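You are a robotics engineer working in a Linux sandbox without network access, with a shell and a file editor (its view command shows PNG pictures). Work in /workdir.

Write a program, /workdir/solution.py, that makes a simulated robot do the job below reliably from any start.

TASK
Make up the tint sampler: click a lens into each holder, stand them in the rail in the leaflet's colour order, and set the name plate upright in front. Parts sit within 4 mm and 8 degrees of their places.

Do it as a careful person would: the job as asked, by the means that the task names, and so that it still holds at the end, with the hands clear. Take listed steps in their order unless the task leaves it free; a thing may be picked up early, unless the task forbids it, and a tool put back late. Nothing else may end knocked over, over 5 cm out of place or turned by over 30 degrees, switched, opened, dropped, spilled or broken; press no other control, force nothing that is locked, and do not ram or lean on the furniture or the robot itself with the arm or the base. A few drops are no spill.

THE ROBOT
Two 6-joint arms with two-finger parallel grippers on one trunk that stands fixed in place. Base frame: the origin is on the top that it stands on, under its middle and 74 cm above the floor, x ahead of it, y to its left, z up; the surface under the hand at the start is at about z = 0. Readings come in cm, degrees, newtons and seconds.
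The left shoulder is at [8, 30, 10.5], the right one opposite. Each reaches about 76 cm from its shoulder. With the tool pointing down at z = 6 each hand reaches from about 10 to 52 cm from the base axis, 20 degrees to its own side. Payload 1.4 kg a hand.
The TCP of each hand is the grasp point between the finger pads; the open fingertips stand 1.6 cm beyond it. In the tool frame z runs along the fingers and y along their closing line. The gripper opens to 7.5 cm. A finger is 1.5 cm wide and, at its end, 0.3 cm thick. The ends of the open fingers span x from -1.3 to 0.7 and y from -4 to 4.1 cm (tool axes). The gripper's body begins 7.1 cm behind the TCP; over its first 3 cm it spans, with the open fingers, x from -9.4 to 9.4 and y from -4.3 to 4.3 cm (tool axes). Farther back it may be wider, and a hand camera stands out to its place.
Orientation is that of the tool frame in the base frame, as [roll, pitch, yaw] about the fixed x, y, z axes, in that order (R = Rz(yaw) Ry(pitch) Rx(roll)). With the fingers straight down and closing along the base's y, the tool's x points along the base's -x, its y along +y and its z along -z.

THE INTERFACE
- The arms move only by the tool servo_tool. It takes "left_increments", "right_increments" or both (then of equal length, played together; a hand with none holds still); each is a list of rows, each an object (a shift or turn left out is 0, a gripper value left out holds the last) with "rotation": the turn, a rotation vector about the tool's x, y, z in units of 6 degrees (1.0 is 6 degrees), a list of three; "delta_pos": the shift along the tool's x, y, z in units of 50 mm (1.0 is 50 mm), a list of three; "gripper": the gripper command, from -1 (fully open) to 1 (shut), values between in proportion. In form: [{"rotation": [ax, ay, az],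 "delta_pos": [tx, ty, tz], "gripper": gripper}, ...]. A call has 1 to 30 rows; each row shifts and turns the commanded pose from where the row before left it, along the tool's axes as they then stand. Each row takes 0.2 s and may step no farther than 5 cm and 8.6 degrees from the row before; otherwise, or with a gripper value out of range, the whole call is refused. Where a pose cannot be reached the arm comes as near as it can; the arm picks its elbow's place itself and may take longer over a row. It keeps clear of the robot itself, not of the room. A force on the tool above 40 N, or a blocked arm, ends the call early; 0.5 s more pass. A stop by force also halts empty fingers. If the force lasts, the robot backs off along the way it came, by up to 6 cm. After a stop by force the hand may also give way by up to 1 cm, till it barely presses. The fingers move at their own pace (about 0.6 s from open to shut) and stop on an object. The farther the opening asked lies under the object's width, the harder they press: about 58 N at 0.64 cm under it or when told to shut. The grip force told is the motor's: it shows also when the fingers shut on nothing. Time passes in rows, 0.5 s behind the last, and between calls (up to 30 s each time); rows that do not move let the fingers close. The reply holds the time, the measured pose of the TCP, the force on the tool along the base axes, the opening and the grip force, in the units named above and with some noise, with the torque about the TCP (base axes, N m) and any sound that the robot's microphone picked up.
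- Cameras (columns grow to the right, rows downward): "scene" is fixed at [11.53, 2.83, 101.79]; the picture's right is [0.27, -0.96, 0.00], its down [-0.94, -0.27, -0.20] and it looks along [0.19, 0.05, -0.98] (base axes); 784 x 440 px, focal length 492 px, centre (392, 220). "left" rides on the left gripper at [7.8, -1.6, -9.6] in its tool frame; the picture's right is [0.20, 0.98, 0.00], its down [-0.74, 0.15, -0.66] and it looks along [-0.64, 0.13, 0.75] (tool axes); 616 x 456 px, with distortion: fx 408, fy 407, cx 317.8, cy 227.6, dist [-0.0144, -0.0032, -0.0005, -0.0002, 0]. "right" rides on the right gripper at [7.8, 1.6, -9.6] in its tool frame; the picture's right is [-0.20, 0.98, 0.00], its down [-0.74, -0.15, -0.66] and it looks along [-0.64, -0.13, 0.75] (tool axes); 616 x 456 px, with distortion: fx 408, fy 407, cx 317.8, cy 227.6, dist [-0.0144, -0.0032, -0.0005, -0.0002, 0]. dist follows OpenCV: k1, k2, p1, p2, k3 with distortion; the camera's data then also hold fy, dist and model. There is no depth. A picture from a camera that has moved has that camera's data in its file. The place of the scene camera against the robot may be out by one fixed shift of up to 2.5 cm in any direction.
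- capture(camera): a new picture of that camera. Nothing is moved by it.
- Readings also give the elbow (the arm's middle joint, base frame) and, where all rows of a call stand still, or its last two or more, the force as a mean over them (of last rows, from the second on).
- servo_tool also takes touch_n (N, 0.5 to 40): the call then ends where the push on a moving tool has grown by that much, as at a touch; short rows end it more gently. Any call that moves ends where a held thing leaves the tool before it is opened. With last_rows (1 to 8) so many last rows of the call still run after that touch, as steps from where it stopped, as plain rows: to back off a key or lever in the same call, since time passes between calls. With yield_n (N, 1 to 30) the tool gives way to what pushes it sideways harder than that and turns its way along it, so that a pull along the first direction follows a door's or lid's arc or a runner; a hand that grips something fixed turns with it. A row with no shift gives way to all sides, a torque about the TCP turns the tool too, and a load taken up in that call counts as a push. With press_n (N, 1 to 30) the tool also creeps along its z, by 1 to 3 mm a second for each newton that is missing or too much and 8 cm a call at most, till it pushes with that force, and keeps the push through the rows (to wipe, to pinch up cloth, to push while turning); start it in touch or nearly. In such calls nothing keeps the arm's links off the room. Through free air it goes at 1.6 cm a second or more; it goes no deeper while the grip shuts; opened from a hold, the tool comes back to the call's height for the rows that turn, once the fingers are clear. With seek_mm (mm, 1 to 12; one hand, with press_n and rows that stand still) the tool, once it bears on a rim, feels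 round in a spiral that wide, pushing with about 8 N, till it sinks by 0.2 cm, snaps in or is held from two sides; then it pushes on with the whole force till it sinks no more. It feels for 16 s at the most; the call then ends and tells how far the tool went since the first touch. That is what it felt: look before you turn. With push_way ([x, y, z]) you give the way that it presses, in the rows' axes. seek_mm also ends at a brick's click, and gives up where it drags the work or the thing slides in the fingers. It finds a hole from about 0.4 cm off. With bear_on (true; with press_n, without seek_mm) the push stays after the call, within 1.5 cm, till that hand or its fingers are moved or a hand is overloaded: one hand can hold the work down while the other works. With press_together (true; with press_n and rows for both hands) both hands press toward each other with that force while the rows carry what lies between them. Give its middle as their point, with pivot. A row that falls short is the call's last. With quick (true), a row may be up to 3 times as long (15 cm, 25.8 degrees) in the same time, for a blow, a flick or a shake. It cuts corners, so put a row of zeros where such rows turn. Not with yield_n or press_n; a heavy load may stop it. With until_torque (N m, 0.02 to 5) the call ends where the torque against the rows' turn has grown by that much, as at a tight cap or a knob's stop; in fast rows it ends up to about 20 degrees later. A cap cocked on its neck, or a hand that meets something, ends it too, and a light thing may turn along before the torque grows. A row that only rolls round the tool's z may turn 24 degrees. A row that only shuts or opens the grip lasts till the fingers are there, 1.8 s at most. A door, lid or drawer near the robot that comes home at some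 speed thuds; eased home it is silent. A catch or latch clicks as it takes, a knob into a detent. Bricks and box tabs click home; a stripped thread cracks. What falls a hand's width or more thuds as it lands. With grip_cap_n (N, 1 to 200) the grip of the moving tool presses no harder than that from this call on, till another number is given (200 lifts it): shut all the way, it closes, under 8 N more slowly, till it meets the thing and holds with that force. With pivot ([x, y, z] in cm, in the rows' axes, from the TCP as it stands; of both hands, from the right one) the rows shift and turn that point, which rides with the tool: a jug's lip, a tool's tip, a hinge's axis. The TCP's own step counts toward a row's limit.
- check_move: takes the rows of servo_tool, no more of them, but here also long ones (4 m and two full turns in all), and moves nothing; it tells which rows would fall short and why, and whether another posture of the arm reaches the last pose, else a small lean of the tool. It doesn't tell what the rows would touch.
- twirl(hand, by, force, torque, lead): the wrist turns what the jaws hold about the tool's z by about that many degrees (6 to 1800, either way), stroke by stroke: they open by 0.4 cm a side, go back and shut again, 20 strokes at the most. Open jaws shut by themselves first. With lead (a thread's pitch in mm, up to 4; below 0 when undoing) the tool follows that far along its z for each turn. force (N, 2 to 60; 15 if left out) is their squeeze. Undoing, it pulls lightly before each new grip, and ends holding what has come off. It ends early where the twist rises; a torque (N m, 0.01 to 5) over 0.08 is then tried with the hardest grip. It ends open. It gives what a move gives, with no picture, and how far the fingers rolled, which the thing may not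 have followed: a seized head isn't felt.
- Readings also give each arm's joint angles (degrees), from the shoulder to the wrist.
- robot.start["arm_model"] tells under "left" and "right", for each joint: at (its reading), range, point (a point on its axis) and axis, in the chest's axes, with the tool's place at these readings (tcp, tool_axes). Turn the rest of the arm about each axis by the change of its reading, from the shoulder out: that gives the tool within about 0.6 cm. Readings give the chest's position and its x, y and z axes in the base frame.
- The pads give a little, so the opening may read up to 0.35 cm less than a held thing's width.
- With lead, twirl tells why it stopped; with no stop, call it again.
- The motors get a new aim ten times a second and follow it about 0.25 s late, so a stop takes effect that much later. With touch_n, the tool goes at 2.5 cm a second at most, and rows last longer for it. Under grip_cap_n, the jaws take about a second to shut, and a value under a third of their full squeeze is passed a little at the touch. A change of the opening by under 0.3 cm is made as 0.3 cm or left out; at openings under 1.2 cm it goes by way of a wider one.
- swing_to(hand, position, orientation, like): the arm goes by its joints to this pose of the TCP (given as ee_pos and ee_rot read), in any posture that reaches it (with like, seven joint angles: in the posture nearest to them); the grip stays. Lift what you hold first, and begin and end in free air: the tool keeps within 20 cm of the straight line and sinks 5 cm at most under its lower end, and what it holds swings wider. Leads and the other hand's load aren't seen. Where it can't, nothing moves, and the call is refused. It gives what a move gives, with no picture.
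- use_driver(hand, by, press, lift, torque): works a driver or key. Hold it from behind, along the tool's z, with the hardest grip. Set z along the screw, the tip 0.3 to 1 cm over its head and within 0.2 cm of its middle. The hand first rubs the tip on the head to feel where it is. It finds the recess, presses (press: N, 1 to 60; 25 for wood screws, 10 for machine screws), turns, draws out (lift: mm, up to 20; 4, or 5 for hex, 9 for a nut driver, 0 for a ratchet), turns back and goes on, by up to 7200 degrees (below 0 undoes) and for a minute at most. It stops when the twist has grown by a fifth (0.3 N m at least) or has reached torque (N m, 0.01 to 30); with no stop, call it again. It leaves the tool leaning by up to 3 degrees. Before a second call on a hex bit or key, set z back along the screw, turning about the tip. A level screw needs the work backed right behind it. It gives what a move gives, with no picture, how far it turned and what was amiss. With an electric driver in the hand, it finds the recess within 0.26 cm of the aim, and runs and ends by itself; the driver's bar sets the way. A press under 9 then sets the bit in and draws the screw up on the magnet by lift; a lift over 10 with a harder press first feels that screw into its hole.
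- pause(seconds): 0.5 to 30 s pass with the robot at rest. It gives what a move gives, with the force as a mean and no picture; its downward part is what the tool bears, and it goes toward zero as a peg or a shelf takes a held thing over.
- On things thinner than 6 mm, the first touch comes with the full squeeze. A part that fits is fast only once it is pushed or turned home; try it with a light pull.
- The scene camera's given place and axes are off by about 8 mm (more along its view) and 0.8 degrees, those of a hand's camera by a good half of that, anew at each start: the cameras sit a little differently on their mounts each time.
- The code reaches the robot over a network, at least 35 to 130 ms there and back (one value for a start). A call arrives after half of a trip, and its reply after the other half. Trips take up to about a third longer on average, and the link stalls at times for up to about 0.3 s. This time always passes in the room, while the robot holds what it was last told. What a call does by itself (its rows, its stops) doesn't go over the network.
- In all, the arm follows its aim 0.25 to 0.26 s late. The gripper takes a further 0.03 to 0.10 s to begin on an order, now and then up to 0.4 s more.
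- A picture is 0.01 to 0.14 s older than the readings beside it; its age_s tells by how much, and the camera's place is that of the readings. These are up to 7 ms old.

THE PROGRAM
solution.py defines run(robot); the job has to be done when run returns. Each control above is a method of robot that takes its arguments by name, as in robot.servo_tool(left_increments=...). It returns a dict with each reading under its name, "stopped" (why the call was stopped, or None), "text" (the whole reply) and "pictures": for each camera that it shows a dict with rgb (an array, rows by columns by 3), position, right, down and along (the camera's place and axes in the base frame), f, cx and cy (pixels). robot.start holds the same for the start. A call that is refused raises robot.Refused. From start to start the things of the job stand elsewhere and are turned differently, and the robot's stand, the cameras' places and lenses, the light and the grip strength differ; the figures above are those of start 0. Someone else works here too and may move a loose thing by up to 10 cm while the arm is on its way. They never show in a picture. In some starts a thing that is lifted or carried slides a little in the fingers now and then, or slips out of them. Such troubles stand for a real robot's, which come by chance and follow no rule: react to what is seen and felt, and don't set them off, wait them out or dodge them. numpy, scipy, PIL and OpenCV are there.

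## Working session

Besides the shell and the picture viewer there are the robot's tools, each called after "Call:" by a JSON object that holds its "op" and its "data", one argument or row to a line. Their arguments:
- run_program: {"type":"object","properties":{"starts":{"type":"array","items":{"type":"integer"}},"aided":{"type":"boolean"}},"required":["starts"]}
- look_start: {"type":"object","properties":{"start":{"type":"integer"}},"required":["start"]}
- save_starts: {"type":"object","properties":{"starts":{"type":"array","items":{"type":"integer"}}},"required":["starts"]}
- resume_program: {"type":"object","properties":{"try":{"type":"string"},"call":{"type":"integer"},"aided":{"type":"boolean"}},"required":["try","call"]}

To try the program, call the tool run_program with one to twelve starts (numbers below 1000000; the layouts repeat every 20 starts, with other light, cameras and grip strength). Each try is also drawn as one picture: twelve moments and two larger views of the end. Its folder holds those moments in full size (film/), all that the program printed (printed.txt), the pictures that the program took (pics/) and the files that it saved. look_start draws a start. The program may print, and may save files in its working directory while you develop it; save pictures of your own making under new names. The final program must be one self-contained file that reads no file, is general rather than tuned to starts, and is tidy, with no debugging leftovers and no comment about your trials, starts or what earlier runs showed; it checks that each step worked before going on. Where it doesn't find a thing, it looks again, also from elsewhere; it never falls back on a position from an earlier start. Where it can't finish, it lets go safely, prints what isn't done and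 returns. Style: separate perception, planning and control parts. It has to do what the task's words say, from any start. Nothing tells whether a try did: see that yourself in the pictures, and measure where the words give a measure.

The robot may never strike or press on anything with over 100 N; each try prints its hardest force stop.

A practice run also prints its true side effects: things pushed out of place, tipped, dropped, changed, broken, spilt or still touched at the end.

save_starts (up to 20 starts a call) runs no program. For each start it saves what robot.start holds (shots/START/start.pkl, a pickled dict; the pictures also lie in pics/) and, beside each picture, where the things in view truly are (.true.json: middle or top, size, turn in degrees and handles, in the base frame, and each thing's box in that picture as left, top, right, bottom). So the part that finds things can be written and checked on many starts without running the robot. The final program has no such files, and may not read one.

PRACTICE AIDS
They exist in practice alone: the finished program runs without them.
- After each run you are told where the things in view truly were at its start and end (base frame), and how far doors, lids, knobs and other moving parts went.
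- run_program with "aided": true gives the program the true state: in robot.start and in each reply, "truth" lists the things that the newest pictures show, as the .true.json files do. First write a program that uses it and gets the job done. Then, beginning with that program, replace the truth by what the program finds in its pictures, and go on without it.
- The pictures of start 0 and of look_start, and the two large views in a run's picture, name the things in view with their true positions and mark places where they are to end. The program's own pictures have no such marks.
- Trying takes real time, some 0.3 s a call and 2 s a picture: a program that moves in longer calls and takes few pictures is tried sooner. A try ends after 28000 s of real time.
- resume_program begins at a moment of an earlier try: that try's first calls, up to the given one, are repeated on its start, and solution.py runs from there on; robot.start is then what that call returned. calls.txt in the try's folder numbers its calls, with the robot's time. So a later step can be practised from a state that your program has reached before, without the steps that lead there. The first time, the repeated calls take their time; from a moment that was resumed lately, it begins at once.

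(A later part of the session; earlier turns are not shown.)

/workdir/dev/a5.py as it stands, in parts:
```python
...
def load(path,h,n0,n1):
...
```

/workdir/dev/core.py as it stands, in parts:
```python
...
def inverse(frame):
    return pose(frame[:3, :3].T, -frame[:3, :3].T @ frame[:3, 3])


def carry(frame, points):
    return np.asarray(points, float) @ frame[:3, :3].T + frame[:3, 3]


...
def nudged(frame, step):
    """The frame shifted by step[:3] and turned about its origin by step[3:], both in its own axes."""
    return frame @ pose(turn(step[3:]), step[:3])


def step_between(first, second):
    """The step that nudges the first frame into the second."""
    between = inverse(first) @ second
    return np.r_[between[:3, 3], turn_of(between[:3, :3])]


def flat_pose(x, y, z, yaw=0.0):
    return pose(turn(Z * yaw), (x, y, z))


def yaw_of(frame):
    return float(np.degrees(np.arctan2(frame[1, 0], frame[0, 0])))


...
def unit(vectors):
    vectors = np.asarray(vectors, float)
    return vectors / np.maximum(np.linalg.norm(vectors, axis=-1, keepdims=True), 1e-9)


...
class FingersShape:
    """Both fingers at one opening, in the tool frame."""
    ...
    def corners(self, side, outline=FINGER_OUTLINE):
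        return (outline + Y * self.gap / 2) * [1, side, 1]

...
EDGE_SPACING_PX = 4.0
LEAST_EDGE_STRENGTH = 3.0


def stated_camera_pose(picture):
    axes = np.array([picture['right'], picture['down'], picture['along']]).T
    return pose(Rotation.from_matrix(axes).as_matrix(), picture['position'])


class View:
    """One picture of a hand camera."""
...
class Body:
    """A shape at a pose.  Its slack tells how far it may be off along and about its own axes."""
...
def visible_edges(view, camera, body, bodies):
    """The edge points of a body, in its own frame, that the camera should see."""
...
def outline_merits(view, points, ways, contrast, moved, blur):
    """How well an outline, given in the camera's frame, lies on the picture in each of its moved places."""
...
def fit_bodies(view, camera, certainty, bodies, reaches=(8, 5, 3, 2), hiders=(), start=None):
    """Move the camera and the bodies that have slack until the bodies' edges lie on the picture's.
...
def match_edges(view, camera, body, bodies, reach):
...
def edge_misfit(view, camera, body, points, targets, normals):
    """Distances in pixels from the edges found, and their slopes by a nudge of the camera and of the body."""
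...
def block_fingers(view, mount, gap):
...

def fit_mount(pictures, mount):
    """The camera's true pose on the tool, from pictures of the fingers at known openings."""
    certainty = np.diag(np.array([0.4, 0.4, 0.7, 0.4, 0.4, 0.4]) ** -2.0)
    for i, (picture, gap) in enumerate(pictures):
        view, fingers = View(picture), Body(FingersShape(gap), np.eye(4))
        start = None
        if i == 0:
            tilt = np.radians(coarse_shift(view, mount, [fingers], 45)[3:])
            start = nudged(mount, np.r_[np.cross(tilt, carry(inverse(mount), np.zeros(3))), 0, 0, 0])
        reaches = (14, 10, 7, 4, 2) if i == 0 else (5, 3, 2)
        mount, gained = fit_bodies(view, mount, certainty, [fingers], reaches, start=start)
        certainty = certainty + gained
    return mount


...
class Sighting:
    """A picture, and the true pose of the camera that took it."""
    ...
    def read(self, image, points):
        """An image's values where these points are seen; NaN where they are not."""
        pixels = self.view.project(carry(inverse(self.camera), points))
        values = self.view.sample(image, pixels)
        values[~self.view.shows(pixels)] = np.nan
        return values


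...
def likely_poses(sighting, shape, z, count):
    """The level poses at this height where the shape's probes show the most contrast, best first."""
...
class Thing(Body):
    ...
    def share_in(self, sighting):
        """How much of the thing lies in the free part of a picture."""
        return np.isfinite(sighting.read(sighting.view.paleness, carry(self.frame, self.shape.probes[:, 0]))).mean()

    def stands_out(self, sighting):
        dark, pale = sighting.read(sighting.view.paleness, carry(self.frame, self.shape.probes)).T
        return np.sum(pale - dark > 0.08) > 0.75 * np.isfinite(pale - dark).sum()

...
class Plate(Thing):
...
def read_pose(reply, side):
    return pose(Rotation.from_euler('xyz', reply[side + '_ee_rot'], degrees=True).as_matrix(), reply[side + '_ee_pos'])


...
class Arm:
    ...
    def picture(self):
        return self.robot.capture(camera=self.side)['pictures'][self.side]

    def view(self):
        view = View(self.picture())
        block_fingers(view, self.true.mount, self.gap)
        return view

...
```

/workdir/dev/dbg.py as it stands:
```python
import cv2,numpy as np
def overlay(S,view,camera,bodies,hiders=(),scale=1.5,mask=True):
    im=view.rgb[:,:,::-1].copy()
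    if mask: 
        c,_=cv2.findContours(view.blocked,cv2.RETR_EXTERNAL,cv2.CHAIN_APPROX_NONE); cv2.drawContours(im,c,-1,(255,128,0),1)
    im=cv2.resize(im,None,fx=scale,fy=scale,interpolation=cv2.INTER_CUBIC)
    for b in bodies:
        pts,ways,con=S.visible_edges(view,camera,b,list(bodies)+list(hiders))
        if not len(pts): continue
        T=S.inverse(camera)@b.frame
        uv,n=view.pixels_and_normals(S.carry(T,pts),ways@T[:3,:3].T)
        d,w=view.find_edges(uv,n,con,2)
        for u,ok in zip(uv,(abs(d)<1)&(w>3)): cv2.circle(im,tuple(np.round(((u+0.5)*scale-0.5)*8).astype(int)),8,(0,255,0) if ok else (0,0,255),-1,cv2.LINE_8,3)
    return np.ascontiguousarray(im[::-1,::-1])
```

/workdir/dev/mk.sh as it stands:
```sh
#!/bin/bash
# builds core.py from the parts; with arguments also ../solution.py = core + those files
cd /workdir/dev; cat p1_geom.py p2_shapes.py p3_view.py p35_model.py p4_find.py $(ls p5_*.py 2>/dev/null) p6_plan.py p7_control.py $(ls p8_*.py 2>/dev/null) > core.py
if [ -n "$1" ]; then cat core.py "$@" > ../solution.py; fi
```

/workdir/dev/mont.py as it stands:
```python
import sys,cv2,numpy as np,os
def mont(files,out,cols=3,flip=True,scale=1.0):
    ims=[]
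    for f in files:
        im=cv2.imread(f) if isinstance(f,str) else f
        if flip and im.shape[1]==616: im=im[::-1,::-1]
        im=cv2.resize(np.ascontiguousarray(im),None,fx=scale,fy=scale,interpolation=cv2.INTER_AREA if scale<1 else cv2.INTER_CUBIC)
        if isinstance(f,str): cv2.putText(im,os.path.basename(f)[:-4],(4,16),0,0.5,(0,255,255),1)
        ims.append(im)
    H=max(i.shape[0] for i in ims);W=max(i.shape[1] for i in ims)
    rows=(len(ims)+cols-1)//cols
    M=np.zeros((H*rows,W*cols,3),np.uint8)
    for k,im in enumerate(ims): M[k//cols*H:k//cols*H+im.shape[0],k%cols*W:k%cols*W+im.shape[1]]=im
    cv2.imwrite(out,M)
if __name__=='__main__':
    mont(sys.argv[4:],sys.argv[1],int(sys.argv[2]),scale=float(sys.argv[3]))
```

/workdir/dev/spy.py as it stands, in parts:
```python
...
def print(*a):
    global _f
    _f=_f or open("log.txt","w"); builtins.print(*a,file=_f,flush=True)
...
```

View /workdir/dev/m1.png

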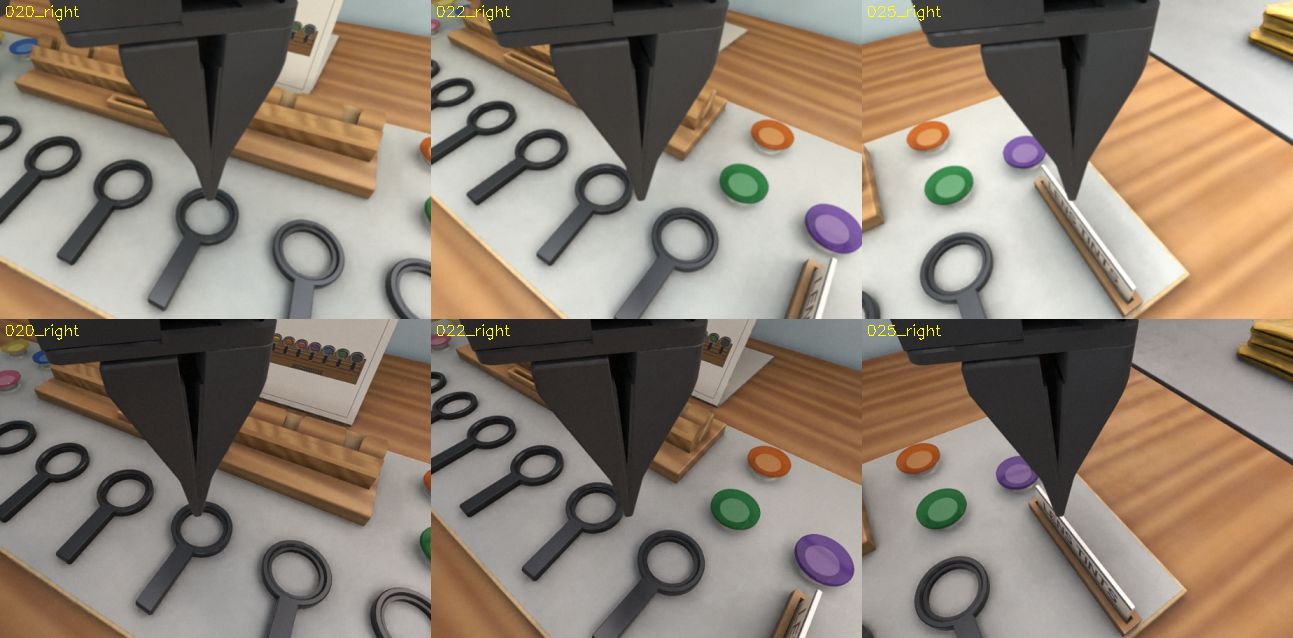

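```bash
cd /workdir/dev; export OMP_NUM_THREADS=1 OPENBLAS_NUM_THREADS=1; ./mk.sh; cat > ds.py <<'E'
import pickle,glob,numpy as np,core as S
def dataset(pat='../runs/014_start*'):
    for d in sorted(glob.glob(pat)):
        start,log=pickle.load(open(d+'/log.pkl','rb')); out,things=pickle.load(open(d+'/out.pkl','rb'))
        L=[]
        for tag,side,i,cam,mount,gap in out:
            v=S.View(log[i][2]['pictures'][side]); S.block_fingers(v,mount,gap); L.append((tag,side,S.Sighting(v,cam)))
        yield d[-3:],L,things
E
cat > g1.py <<'E'
from ds import *
import dbg,mont
np.set_printoptions(precision=2,suppress=True,linewidth=200)
ims=[]
for n,L,things in dataset():
    for k,(tag,side,s) in enumerate(L):
        if side!='right' or k not in (2,3,4): continue
        t=S.Plate(S.flat_pose(-15,-34.5,0.9)); sh=t.share_in(s)
        if sh<0.5: continue
        lp=S.likely_poses(s,S.Plate.bare,0.9,3)
        S.fit_bodies(s.view,s.camera,None,[t],(6,4,3,2))
        dark,pale=s.read(s.view.paleness,S.carry(t.frame,t.shape.probes)).T
        print(n,k,'share',round(sh,2),'sup',round(t.support,2),t.seen,t.frame[:2,3],t.stands_out(s),[ (f[:2,3].round(1).tolist(),round(S.yaw_of(f))) for f in lp])
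        if k==2: ims.append(dbg.overlay(S,s.view,s.camera,[t],scale=1))
mont.mont([im[100:,150:] for im in ims],'m1.png',4,False,0.75)
E
python3 g1.py
```

```text
100 2 share 0.96 sup 0.85 197 [-14.95 -34.5 ] True [([-15.4, -33.8], -6), ([-1.6, -27.0], -2), ([-8.4, -25.6], -26)]
103 2 share 1.0 sup 0.8 202 [-15.   -34.48] True [([-15.0, -33.6], -2), ([-1.6, -27.0], -6), ([-8.6, -27.0], 2)]
106 2 share 1.0 sup 0.81 204 [-14.98 -34.47] True [([-14.8, -33.8], 2), ([-1.8, -27.0], -6), ([-8.8, -26.4], -10)]
107 2 share 0.92 sup 0.68 183 [-15.12 -34.46] True [([-15.8, -33.8], -2), ([-1.8, -27.0], -2), ([-8.6, -25.6], -26)]
108 2 share 1.0 sup 0.78 214 [-14.99 -34.47] True [([-15.2, -33.4], 2), ([-1.6, -27.0], 2), ([-8.4, -25.4], -26)]
109 2 share 1.0 sup 0.74 213 [-15.14 -34.48] True [([-15.2, -33.4], -2), ([-2.2, -39.4], -2), ([-15.0, -44.4], 78)]
110 2 share 1.0 sup 0.82 204 [-14.91 -34.47] True [([-15.4, -33.6], 2), ([-5.4, -30.6], -90), ([-8.8, -26.6], -2)]
112 2 share 1.0 sup 0.71 209 [-14.98 -34.49] True [([-15.2, -33.4], -2), ([-8.8, -33.8], -6), ([-5.2, -30.6], -90)]
114 2 share 1.0 sup 0.74 210 [-15.   -34.48] True [([-14.8, -33.4], 2), ([-9.4, -33.6], -6), ([-5.2, -30.6], -90)]
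117 2 share 1.0 sup 0.86 207 [-15.05 -34.46] True [([-15.4, -33.4], 2), ([-1.6, -26.8], 2), ([-8.4, -25.4], -26)]
118 2 share 1.0 sup 0.8 209 [-14.88 -34.38] True [([-14.8, -33.4], -2), ([-5.2, -30.4], -90), ([-1.4, -39.4], 2)]
119 2 share 1.0 sup 0.7 205 [-14.98 -34.46] True [([-15.2, -33.4], -2), ([-9.6, -33.6], -6), ([-5.2, -30.6], -90)]
```

View /workdir/dev/m1.png

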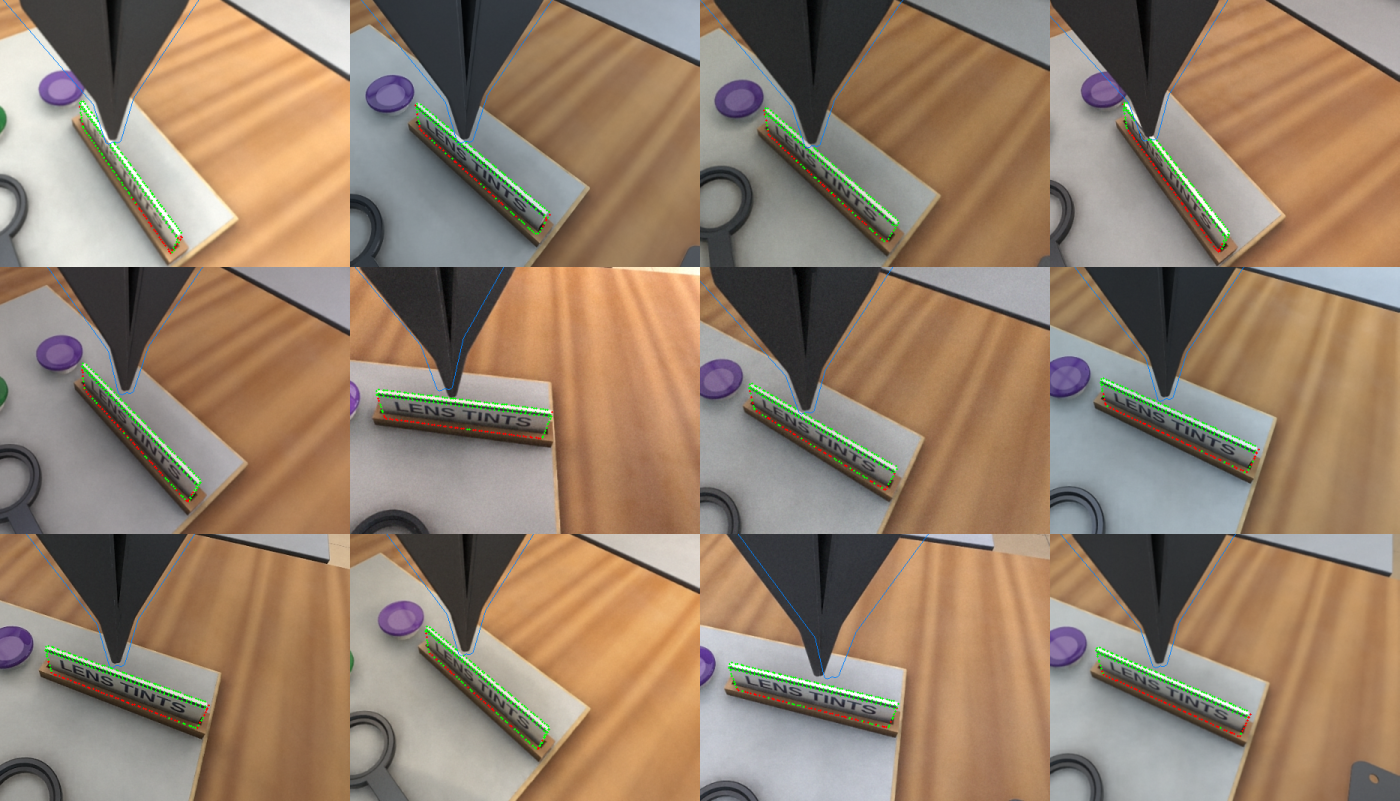

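```bash
cd /workdir/dev; export OMP_NUM_THREADS=1 OPENBLAS_NUM_THREADS=1; cat > g2.py <<'E'
from ds import *
import dbg,mont
np.set_printoptions(precision=2,suppress=True,linewidth=200)
ims=[]
for d in sorted(glob.glob('../runs/014_start*')):
    start,log=pickle.load(open(d+'/log.pkl','rb'))
    for side in ('right','left'):
        caps=[e[2] for e in log if e[0]=='capture' and e[1]['camera']==side][:3]
        pics=[(c['pictures'][side],c[side+'_finger_gap']) for c in caps]
        m0=S.inverse(S.read_pose(start,side))@S.stated_camera_pose(start['pictures'][side])
        m=S.fit_mount(pics,m0); sup=[]
        for p,g in pics:
            v=S.View(p); b=S.Body(S.FingersShape(g),np.eye(4)); S.fit_bodies(v,m,None,[b],(2,)); sup.append(b.support)
        print(d[-3:],side,m0[:3,3],S.step_between(m0,m),np.array(sup),[g for p,g in pics],round(p['f']))
        if min(sup)<0.7:
            for p,g in pics: ims.append(dbg.overlay(S,S.View(p),m,[S.Body(S.FingersShape(g),np.eye(4))],scale=1))
mont.mont(ims,'m1.png',3,False,0.7)
E
python3 g2.py
```

```text
Traceback (most recent call last):
  File "/workdir/dev/g2.py", line 9, in <module>
    pics=[(c['pictures'][side],c[side+'_finger_gap']) for c in caps]
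                               ~^^^^^^^^^^^^^^^^^^^^
KeyError: 'right_finger_gap'
```

```bash
cd /workdir/dev; export OMP_NUM_THREADS=1 OPENBLAS_NUM_THREADS=1; python3 - <<'E'
import re
s=open('g2.py').read()
s=s.replace("""caps=[e[2] for e in log if e[0]=='capture' and e[1]['camera']==side][:3]
        pics=[(c['pictures'][side],c[side+'_finger_gap']) for c in caps]""","""pics=[(e[2]['pictures'][side],log[i-1][2][side+'_finger_gap']) for i,e in enumerate(log) if e[0]=='capture' and e[1]['camera']==side][:3]""")
open('g2.py','w').write(s)
E
python3 g2.py
```

```text
100 right [ 7.78  1.59 -9.66] [-0.1   0.11 -0.15 -0.01  0.3   0.47] [0.97 0.72 0.48] [7.51, 0.0, 4.0] 408
100 left [ 7.84 -1.67 -9.64] [ 0.14 -0.07 -0.44  0.11  0.25  0.27] [0.95 0.74 0.48] [7.51, 0.0, 4.0] 408
103 right [ 7.82  1.7  -9.66] [-0.1   0.06  0.27 -0.17  0.19  0.01] [0.97 0.7  0.57] [7.5, 0.0, 4.0] 408
103 left [ 7.8  -1.62 -9.69] [-0.14 -0.19  0.81  0.1  -0.62 -0.31] [0.95 0.6  0.52] [7.5, 0.0, 4.0] 408
106 right [ 7.83  1.66 -9.67] [-0.14  0.21  0.52 -0.01  0.13 -0.08] [0.96 0.7  0.55] [7.49, 0.0, 4.0] 408
106 left [ 7.79 -1.6  -9.67] [ 0.37 -0.1   0.72  0.15 -0.03  0.14] [0.98 0.53 0.72] [7.49, 0.0, 4.0] 408
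107 right [ 7.86  1.62 -9.66] [-0.61  0.13 -0.22  0.22 -0.05  0.13] [1.   0.68 0.68] [7.5, 0.0, 4.0] 408
107 left [ 7.86 -1.62 -9.69] [ 0.49 -0.09 -0.99 -0.05 -0.1  -0.3 ] [0.99 0.69 0.73] [7.5, 0.0, 4.0] 408
108 right [ 7.86  1.67 -9.68] [ 0.35 -0.49 -0.28  0.11  0.59  0.  ] [0.94 0.85 0.51] [7.5, 0.0, 4.0] 408
108 left [ 7.82 -1.6  -9.66] [ 0.53 -0.58  0.1   0.09 -0.15 -0.23] [0.98 0.57 0.59] [7.5, 0.0, 4.0] 408
109 right [ 7.74  1.62 -9.7 ] [-0.8  -0.8   0.44  0.27 -0.1   0.13] [0.33 0.05 0.07] [7.5, 0.0, 4.0] 408
109 left [ 7.78 -1.63 -9.68] [-0.12 -0.6   0.41  0.02 -0.38  0.11] [0.97 0.65 0.52] [7.5, 0.0, 4.0] 408
110 right [ 7.76  1.61 -9.7 ] [-0.35  0.23 -0.39 -0.29  0.06  0.28] [0.99 0.74 0.54] [7.5, 0.0, 3.99] 408
110 left [ 7.82 -1.63 -9.65] [-0.17  1.14  0.01 -0.31  0.16 -0.2 ] [0.38 0.15 0.27] [7.5, 0.0, 3.99] 408
112 right [ 7.85  1.62 -9.68] [-0.04 -0.28 -0.07 -0.02  0.53 -0.16] [0.81 0.72 0.58] [7.5, 0.0, 4.0] 408
112 left [ 7.85 -1.61 -9.69] [ 0.12 -0.25 -0.54 -0.17  0.08 -0.13] [0.97 0.77 0.54] [7.5, 0.0, 4.0] 408
114 right [ 7.84  1.62 -9.69] [ 0.01 -0.28  0.08  0.06  0.47 -0.03] [0.96 0.7  0.54] [7.51, 0.0, 4.0] 408
114 left [ 7.83 -1.63 -9.69] [-0.11 -0.39  0.21 -0.27 -0.44 -0.24] [0.98 0.75 0.42] [7.51, 0.0, 4.0] 408
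117 right [ 7.75  1.61 -9.68] [-0.07 -0.7  -1.11  0.38  0.68  0.14] [0.95 0.79 0.55] [7.5, 0.0, 4.0] 408
117 left [ 7.8  -1.66 -9.7 ] [-0.06 -0.25  0.44  0.01 -0.3  -0.08] [0.94 0.5  0.52] [7.5, 0.0, 4.0] 408
118 right [ 7.87  1.58 -9.68] [ 0.74  0.11 -0.01 -0.3   0.24  0.22] [0.59 0.08 0.04] [7.5, 0.0, 4.0] 408
118 left [ 7.84 -1.67 -9.69] [ 0.04 -0.23  0.93 -0.23  0.09 -0.49] [0.98 0.7  0.45] [7.5, 0.0, 4.0] 408
119 right [ 7.86  1.63 -9.66] [-0.33 -0.11 -0.75  0.26  0.63  0.05] [0.89 0.64 0.67] [7.5, 0.0, 4.0] 408
119 left [ 7.83 -1.61 -9.65] [-0.02 -0.31  0.76 -0.13 -0.36  0.29] [0.98 0.62 0.55] [7.5, 0.0, 4.0] 408
```

```bash
cd /workdir/dev; export OMP_NUM_THREADS=1 OPENBLAS_NUM_THREADS=1; sed -i "s/if min(sup)<0.7:/if min(sup)<0.3 or (d[-3:],side)==('100','right'):/" g2.py; python3 g2.py >/dev/null && echo ok
```

```text
ok
```

View /workdir/dev/m1.png

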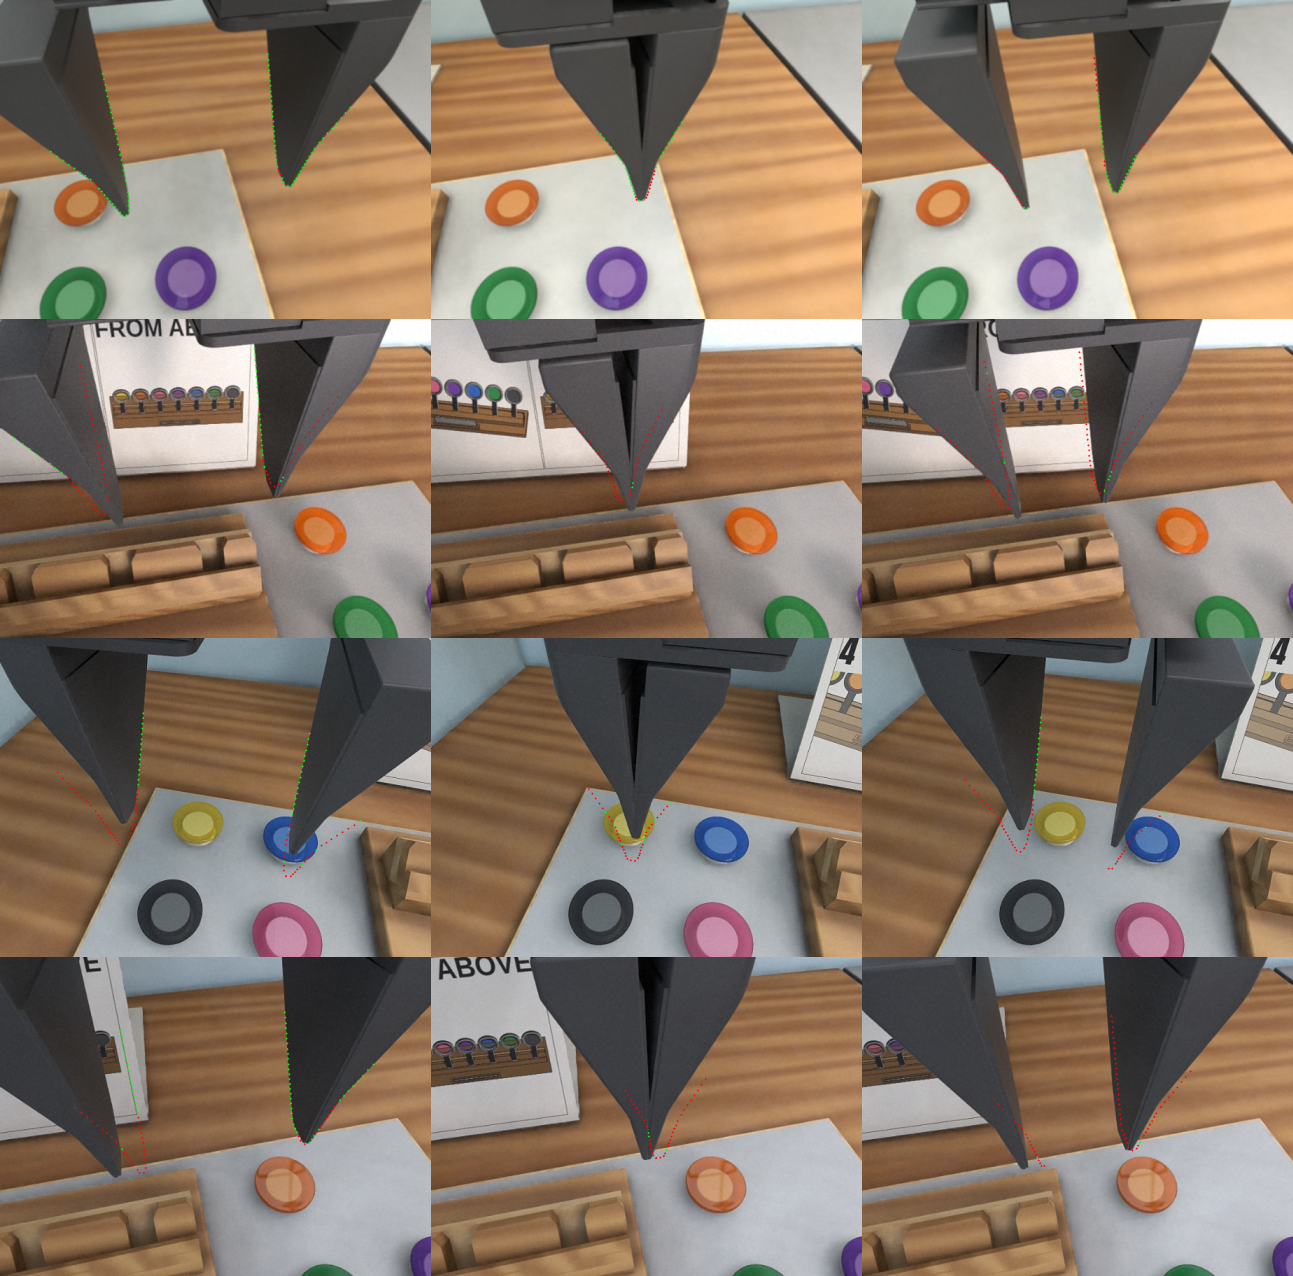

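```bash
cd /workdir/dev; export OMP_NUM_THREADS=1 OPENBLAS_NUM_THREADS=1; cat > g3.py <<'E'
from ds import *
from core import *
import dbg,mont,sys
from scipy.optimize import least_squares
np.set_printoptions(precision=3,suppress=True,linewidth=200)
def coarse(views,mount):
    steps=np.array(list(itertools.product(np.linspace(-1.6,1.6,21),np.linspace(-1.6,1.6,21),np.linspace(-2,2,9))))
    merit=0
    for v,b in views:
        p,w,c=visible_edges(v,mount,b,[]); T=inverse(mount); p=carry(T,p[::3])
        merit=merit+outline_merits(v,p,w[::3]@T[:3,:3].T,c[::3],p-steps[:,None],4.0)
    return nudged(mount,np.r_[steps[merit.argmax()],0,0,0])
D=[]
for d in sorted(glob.glob('../runs/014_start*')):
    start,log=pickle.load(open(d+'/log.pkl','rb'))
    for side in ('right','left'):
        pics=[(e[2]['pictures'][side],log[i-1][2][side+'_finger_gap']) for i,e in enumerate(log) if e[0]=='capture' and e[1]['camera']==side][:3]
        m0=inverse(read_pose(start,side))@stated_camera_pose(start['pictures'][side])
        views=[(View(dict(p,rgb=np.repeat(p['rgb'].max(2,keepdims=True),3,2))),Body(FingersShape(g),np.eye(4))) for p,g in pics]
        m=m1=coarse(views,m0)
        for reach in (9,6,4,3,2,2):
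            M=[match_edges(v,m,b,[],reach) for v,b in views]
            def res(x):
                mm=nudged(m0,x)
                return np.concatenate([edge_misfit(v,mm,b,*k)[0] for (v,b),k in zip(views,M)]+[x/np.array([0.4,0.4,0.7,0.4,0.4,0.4])*0.5])
            x=least_squares(res,step_between(m0,m),loss='cauchy',f_scale=0.3*reach).x; m=nudged(m0,x)
        sup=[np.sum(abs(edge_misfit(v,m,b,*k)[0])<1)/b.seen for (v,b),k in zip(views,M)]
        print(d[-3:],side,step_between(m0,m1)[:3],x,np.array(sup)); D.append((side,m0,m,[(v,b.shape.gap) for v,b in views]))
pickle.dump(D,open('/tmp/g3.pkl','wb'))
E
time python3 g3.py
```

```text
100 right [-0.    0.16  0.  ] [-0.124  0.107 -0.132 -0.04   0.399  0.489] [0.979 0.725 0.522]
100 left [ 0.16 -0.16  0.  ] [ 0.15  -0.048 -0.427  0.213  0.212  0.327] [0.968 0.744 0.612]
103 right [-0.   0.   0.5] [-0.116  0.057  0.279 -0.208  0.297  0.005] [0.979 0.75  0.597]
103 left [-0.32 -0.32  1.  ] [-0.108 -0.2    0.814  0.047 -0.777 -0.313] [0.968 0.725 0.537]
106 right [-0.16  0.16  0.5 ] [-0.155  0.21   0.525 -0.003  0.222 -0.106] [0.979 0.725 0.582]
106 left [ 0.32 -0.16  1.  ] [ 0.417 -0.093  0.737  0.205 -0.227  0.206] [0.968 0.6   0.734]
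107 right [-0.64  0.16 -0.5 ] [-0.619  0.148 -0.205  0.32   0.002  0.098] [0.989 0.675 0.713]
107 left [ 0.48 -0.   -1.  ] [ 0.525 -0.098 -0.968 -0.069 -0.239 -0.262] [1.    0.675 0.734]
108 right [ 0.48 -0.48 -0.5 ] [ 0.308 -0.49  -0.267  0.095  0.756 -0.035] [0.989 0.821 0.537]
108 left [ 0.48 -0.64  0.  ] [ 0.55  -0.573  0.119  0.13  -0.252 -0.2  ] [0.979 0.7   0.66 ]
109 right [-0.64 -0.32 -0.5 ] [-0.633 -0.242 -0.685  0.237  0.42   0.632] [0.872 0.75  0.596]
109 left [-0.16 -0.64  0.5 ] [-0.079 -0.6    0.419  0.007 -0.58   0.158] [0.979 0.725 0.522]
110 right [-0.32  0.16  0.  ] [-0.363  0.212 -0.368 -0.377  0.109  0.295] [0.989 0.744 0.564]
110 left [-0.   0.   0.5] [ 0.049 -0.057  0.348 -0.858 -0.223 -0.436] [0.979 0.775 0.567]
112 right [-0.   -0.32  0.  ] [-0.082 -0.282 -0.061 -0.019  0.725 -0.22 ] [0.957 0.8   0.567]
112 left [ 0.16 -0.16 -0.5 ] [ 0.142 -0.259 -0.525 -0.205 -0.006 -0.113] [0.989 0.795 0.582]
114 right [ 0.16 -0.32  0.5 ] [-0.038 -0.268  0.09   0.138  0.675 -0.113] [0.968 0.775 0.552]
114 left [-0.16 -0.48  0.5 ] [-0.08  -0.407  0.222 -0.388 -0.58  -0.264] [0.979 0.775 0.522]
117 right [ 0.16 -0.8  -1.  ] [-0.133 -0.677 -1.109  0.489  0.927  0.079] [0.989 0.821 0.597]
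117 left [-0.16 -0.32  0.5 ] [-0.051 -0.25   0.453  0.009 -0.352 -0.096] [0.947 0.75  0.552]
118 right [ 0.16 -0.16  2.  ] [0.122 0.037 1.82  0.454 0.488 0.144] [0.957 0.7   0.522]
118 left [ 0.   -0.16  1.  ] [ 0.027 -0.236  0.943 -0.275  0.115 -0.563] [0.957 0.75  0.522]
119 right [-0.16 -0.16 -0.5 ] [-0.417 -0.086 -0.745  0.361  0.966 -0.047] [0.968 0.725 0.672]
119 left [-0.16 -0.32  1.  ] [ 0.026 -0.319  0.776 -0.161 -0.538  0.386] [0.979 0.775 0.537]
real	0m8.030s
user	0m6.791s
sys	0m1.263s
```

```bash
cd /workdir/dev; export OMP_NUM_THREADS=1 OPENBLAS_NUM_THREADS=1; cat > g4.py <<'E'
from core import *
import pickle,collections
np.set_printoptions(precision=2,suppress=True,linewidth=200)
D=pickle.load(open('/tmp/g3.pkl','rb'))
R=collections.defaultdict(list)
for side,m0,m,views in D:
    for v,g in views:
        b=Body(FingersShape(g),np.eye(4)); p,t,n=match_edges(v,m,b,[],4)
        r=edge_misfit(v,m,b,p,t,n)[0]
        for f in (1,-1):
            c=b.shape.corners(f)
            for i in range(5):
                a,e=c[i],c[i+1]; u=unit(e-a); s=(p-a)@u; on=(np.linalg.norm(p-a-s[:,None]*u,axis=1)<1e-3)
                if on.any(): R[(side,round(g,1) if g!=3.99 else 4.0,'camside' if f*m[1,3]>0 else 'far',i)].append(np.median(r[on]))
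for k in sorted(R): print(k,len(R[k]),np.mean(R[k]).round(2),np.std(R[k]).round(2))
E
python3 g4.py | awk '{printf "%-52s", $0; if (NR%3==0) print ""}'
```

```text
('left', 0.0, 'camside', 2) 12 -0.46 0.29           ('left', 0.0, 'camside', 3) 12 0.68 0.17            ('left', 0.0, 'camside', 4) 12 0.24 0.08            
('left', 0.0, 'far', 2) 12 -0.43 0.25               ('left', 0.0, 'far', 3) 12 1.28 0.15                ('left', 0.0, 'far', 4) 12 0.37 0.07                
('left', 4.0, 'camside', 0) 3 0.19 0.16             ('left', 4.0, 'camside', 1) 3 0.42 0.13             ('left', 4.0, 'camside', 2) 12 0.3 0.15             
('left', 4.0, 'camside', 3) 12 -1.33 0.18           ('left', 4.0, 'camside', 4) 12 -1.51 0.11           ('left', 4.0, 'far', 0) 12 0.52 0.08                
('left', 4.0, 'far', 1) 12 0.11 0.11                ('left', 4.0, 'far', 2) 12 0.33 0.22                ('left', 4.0, 'far', 3) 12 -0.72 0.13               
('left', 4.0, 'far', 4) 12 -1.19 0.08               ('left', 7.5, 'camside', 0) 12 -0.13 0.08           ('left', 7.5, 'camside', 1) 12 -0.19 0.19           
('left', 7.5, 'camside', 2) 12 -0.04 0.89           ('left', 7.5, 'camside', 3) 12 -0.08 0.16           ('left', 7.5, 'camside', 4) 12 0.13 0.08            
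('left', 7.5, 'far', 0) 12 -0.26 0.07               ('left', 7.5, 'far', 1) 12 -0.57 0.09               ('left', 7.5, 'far', 2) 12 0.09 0.19                
('left', 7.5, 'far', 3) 12 0.21 0.08                ('left', 7.5, 'far', 4) 12 0.09 0.03                ('right', 0.0, 'camside', 2) 12 -0.59 0.18          
('right', 0.0, 'camside', 3) 12 0.62 0.14           ('right', 0.0, 'camside', 4) 12 0.23 0.08           ('right', 0.0, 'far', 2) 12 -0.54 0.18              
('right', 0.0, 'far', 3) 12 1.31 0.18               ('right', 0.0, 'far', 4) 12 0.33 0.09               ('right', 4.0, 'camside', 0) 3 0.19 0.11            
('right', 4.0, 'camside', 1) 3 1.11 0.89            ('right', 4.0, 'camside', 2) 12 0.21 0.15           ('right', 4.0, 'camside', 3) 12 -1.3 0.13           
('right', 4.0, 'camside', 4) 12 -1.43 0.1           ('right', 4.0, 'far', 0) 12 0.55 0.07               ('right', 4.0, 'far', 1) 12 0.19 0.11               
('right', 4.0, 'far', 2) 12 0.21 0.18               ('right', 4.0, 'far', 3) 12 -0.64 0.07              ('right', 4.0, 'far', 4) 12 -1.14 0.08              
('right', 7.5, 'camside', 0) 12 -0.19 0.1           ('right', 7.5, 'camside', 1) 12 -0.19 0.13          ('right', 7.5, 'camside', 2) 11 0.17 0.18           
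('right', 7.5, 'camside', 3) 12 -0.11 0.08          ('right', 7.5, 'camside', 4) 12 0.12 0.05           ('right', 7.5, 'far', 0) 12 -0.19 0.06              
('right', 7.5, 'far', 1) 12 -0.61 0.16              ('right', 7.5, 'far', 2) 12 -0.18 0.58              ('right', 7.5, 'far', 3) 12 0.31 0.06               
('right', 7.5, 'far', 4) 12 0.12 0.05               
```

```bash
cd /workdir/dev; export OMP_NUM_THREADS=1 OPENBLAS_NUM_THREADS=1; python3 - <<'E'
s=open('p3_view.py').read()
i=s.index('def fit_mount(')
s=s[:i]+'''def fit_mount(pictures, stated):
    """The camera's true pose on the tool, from pictures of the fingers at known openings, and how well it fits."""
    views = [View(dict(picture, rgb=np.dstack([np.max(picture['rgb'], 2)] * 3))) for picture, _ in pictures]
    fingers = [Body(FingersShape(gap), np.eye(4)) for _, gap in pictures]
    across = np.linspace(-1.8, 1.8, 23)
    shifts = np.array(list(itertools.product(across, across, np.linspace(-2.5, 2.5, 11))))
    merit = np.zeros(len(shifts))
    for view, body in zip(views, fingers):
        points, ways, contrast = (column[::3] for column in visible_edges(view, stated, body, []))
        points = carry(inverse(stated), points)
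        merit += outline_merits(view, points, ways @ stated[:3, :3], contrast, points - shifts[:, None], 4.0)

    def misfits(step):
        edges = [edge_misfit(view, nudged(stated, step), body, *match)[0]
                 for view, body, match in zip(views, fingers, matches)]
        return np.concatenate(edges + [step / MOUNT_SPREAD])

    step = np.r_[shifts[merit.argmax()], 0, 0, 0]
    for reach in (9, 6, 4, 3, 2, 2):
        matches = [match_edges(view, nudged(stated, step), body, [], reach) for view, body in zip(views, fingers)]
        step = least_squares(misfits, step, loss='cauchy', f_scale=0.3 * reach).x
    return nudged(stated, step), np.sum(np.abs(misfits(step)[:-6]) < 1) / sum(body.seen for body in fingers)
'''
s=s.replace("LEAST_EDGE_STRENGTH = 3.0\n","LEAST_EDGE_STRENGTH = 3.0\nMOUNT_SPREAD = np.array([0.8, 0.8, 1.4, 0.6, 0.6, 0.6])\n")
open('p3_view.py','w').write(s)
E
./mk.sh; cat > g5.py <<'E'
from ds import *
from core import *
np.set_printoptions(precision=2,suppress=True,linewidth=200)
D={(i):d for i,d in enumerate(pickle.load(open('/tmp/g3.pkl','rb')))}; k=0; E=[]
for d in sorted(glob.glob('../runs/014_start*')):
    start,log=pickle.load(open(d+'/log.pkl','rb'))
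    for side in ('right','left'):
        pics=[(e[2]['pictures'][side],log[i-1][2][side+'_finger_gap']) for i,e in enumerate(log) if e[0]=='capture' and e[1]['camera']==side][:3]
        m0=inverse(read_pose(start,side))@stated_camera_pose(start['pictures'][side])
        m,sup=fit_mount([pics[0],(pics[1][0],-0.05)],m0)
        m3,sup3=fit_mount([pics[0],(pics[1][0],-0.05),(pics[2][0],4.055)],m0)
        tip=np.array([0,0,1.4]); e=[carry(a@inverse(D[k][2]),tip)-tip for a in (m,m3)]; k+=1
        E.append(np.r_[e[0],e[1],sup,sup3])
E=np.array(E); print(E.mean(0),E.std(0),E.min(0),sep='\n')
E
python3 g5.py; cat > g6.py <<'E'
from ds import *
import mont
ims=[]
for n,L,things in dataset():
    if n in('100','106','109','112'): ims+=[s.view.rgb[:,:,::-1] for tag,side,s in L if tag=='leaflet']
mont.mont(ims,'m1.png',4,True,0.6)
E
python3 g6.py
```

```text
[ 0.02 -0.   -0.04  0.02 -0.   -0.04  0.97  0.97]
[0.   0.   0.   0.   0.01 0.01 0.03 0.03]
[ 0.02 -0.01 -0.05  0.02 -0.01 -0.05  0.86  0.84]
```

View /workdir/dev/m1.png

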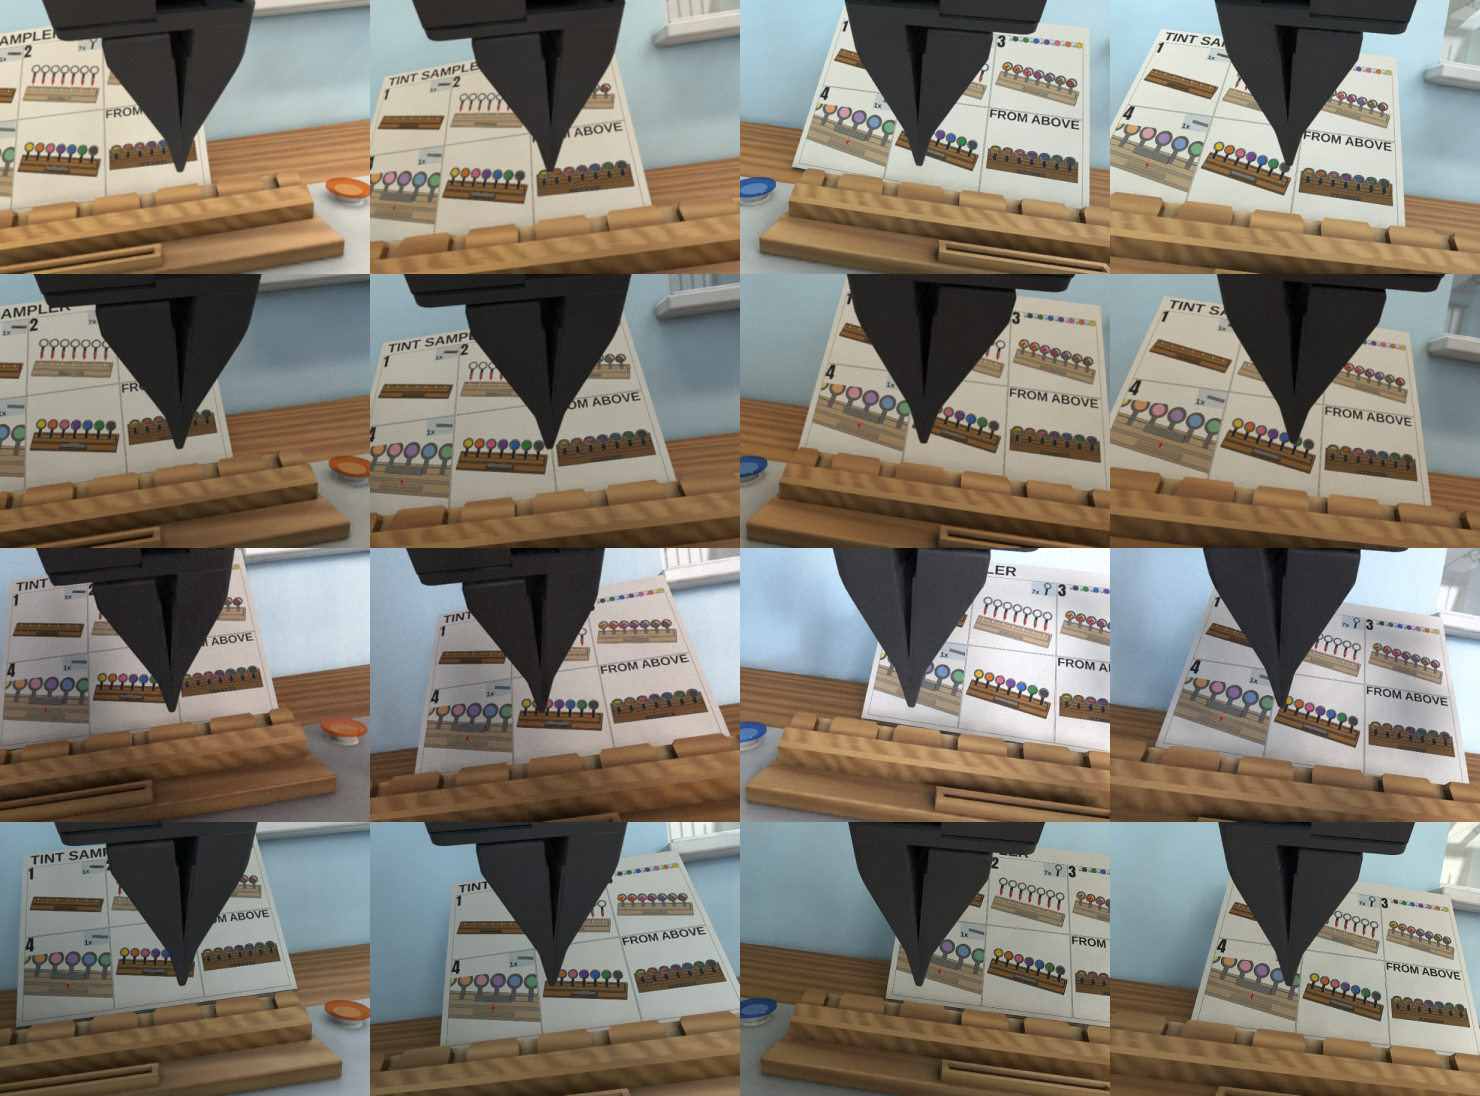

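```bash
cd /workdir/dev; export OMP_NUM_THREADS=1 OPENBLAS_NUM_THREADS=1; cat > g6.py <<'E'
from ds import *
import mont,cv2
ims=[]
for n,L,things in dataset():
    if n in('100','106','112'):
      for tag,side,s in L:
        if tag=='leaflet' and len(ims)<6:
            ys,zs=np.meshgrid(np.arange(22,-22,-0.07),np.arange(18,0,-0.07))
            g=np.stack([np.full(ys.shape,20.),ys,zs],-1)
            im=np.nan_to_num(s.read(s.view.smooth,g)).astype(np.uint8)[:,:,::-1]
            if (n,side) in (('100','right'),('106','right'),('112','left')): ims.append(im)
mont.mont(ims,'m1.png',2,False,1.15)
E
python3 g6.py
```

```text
(no output)
```

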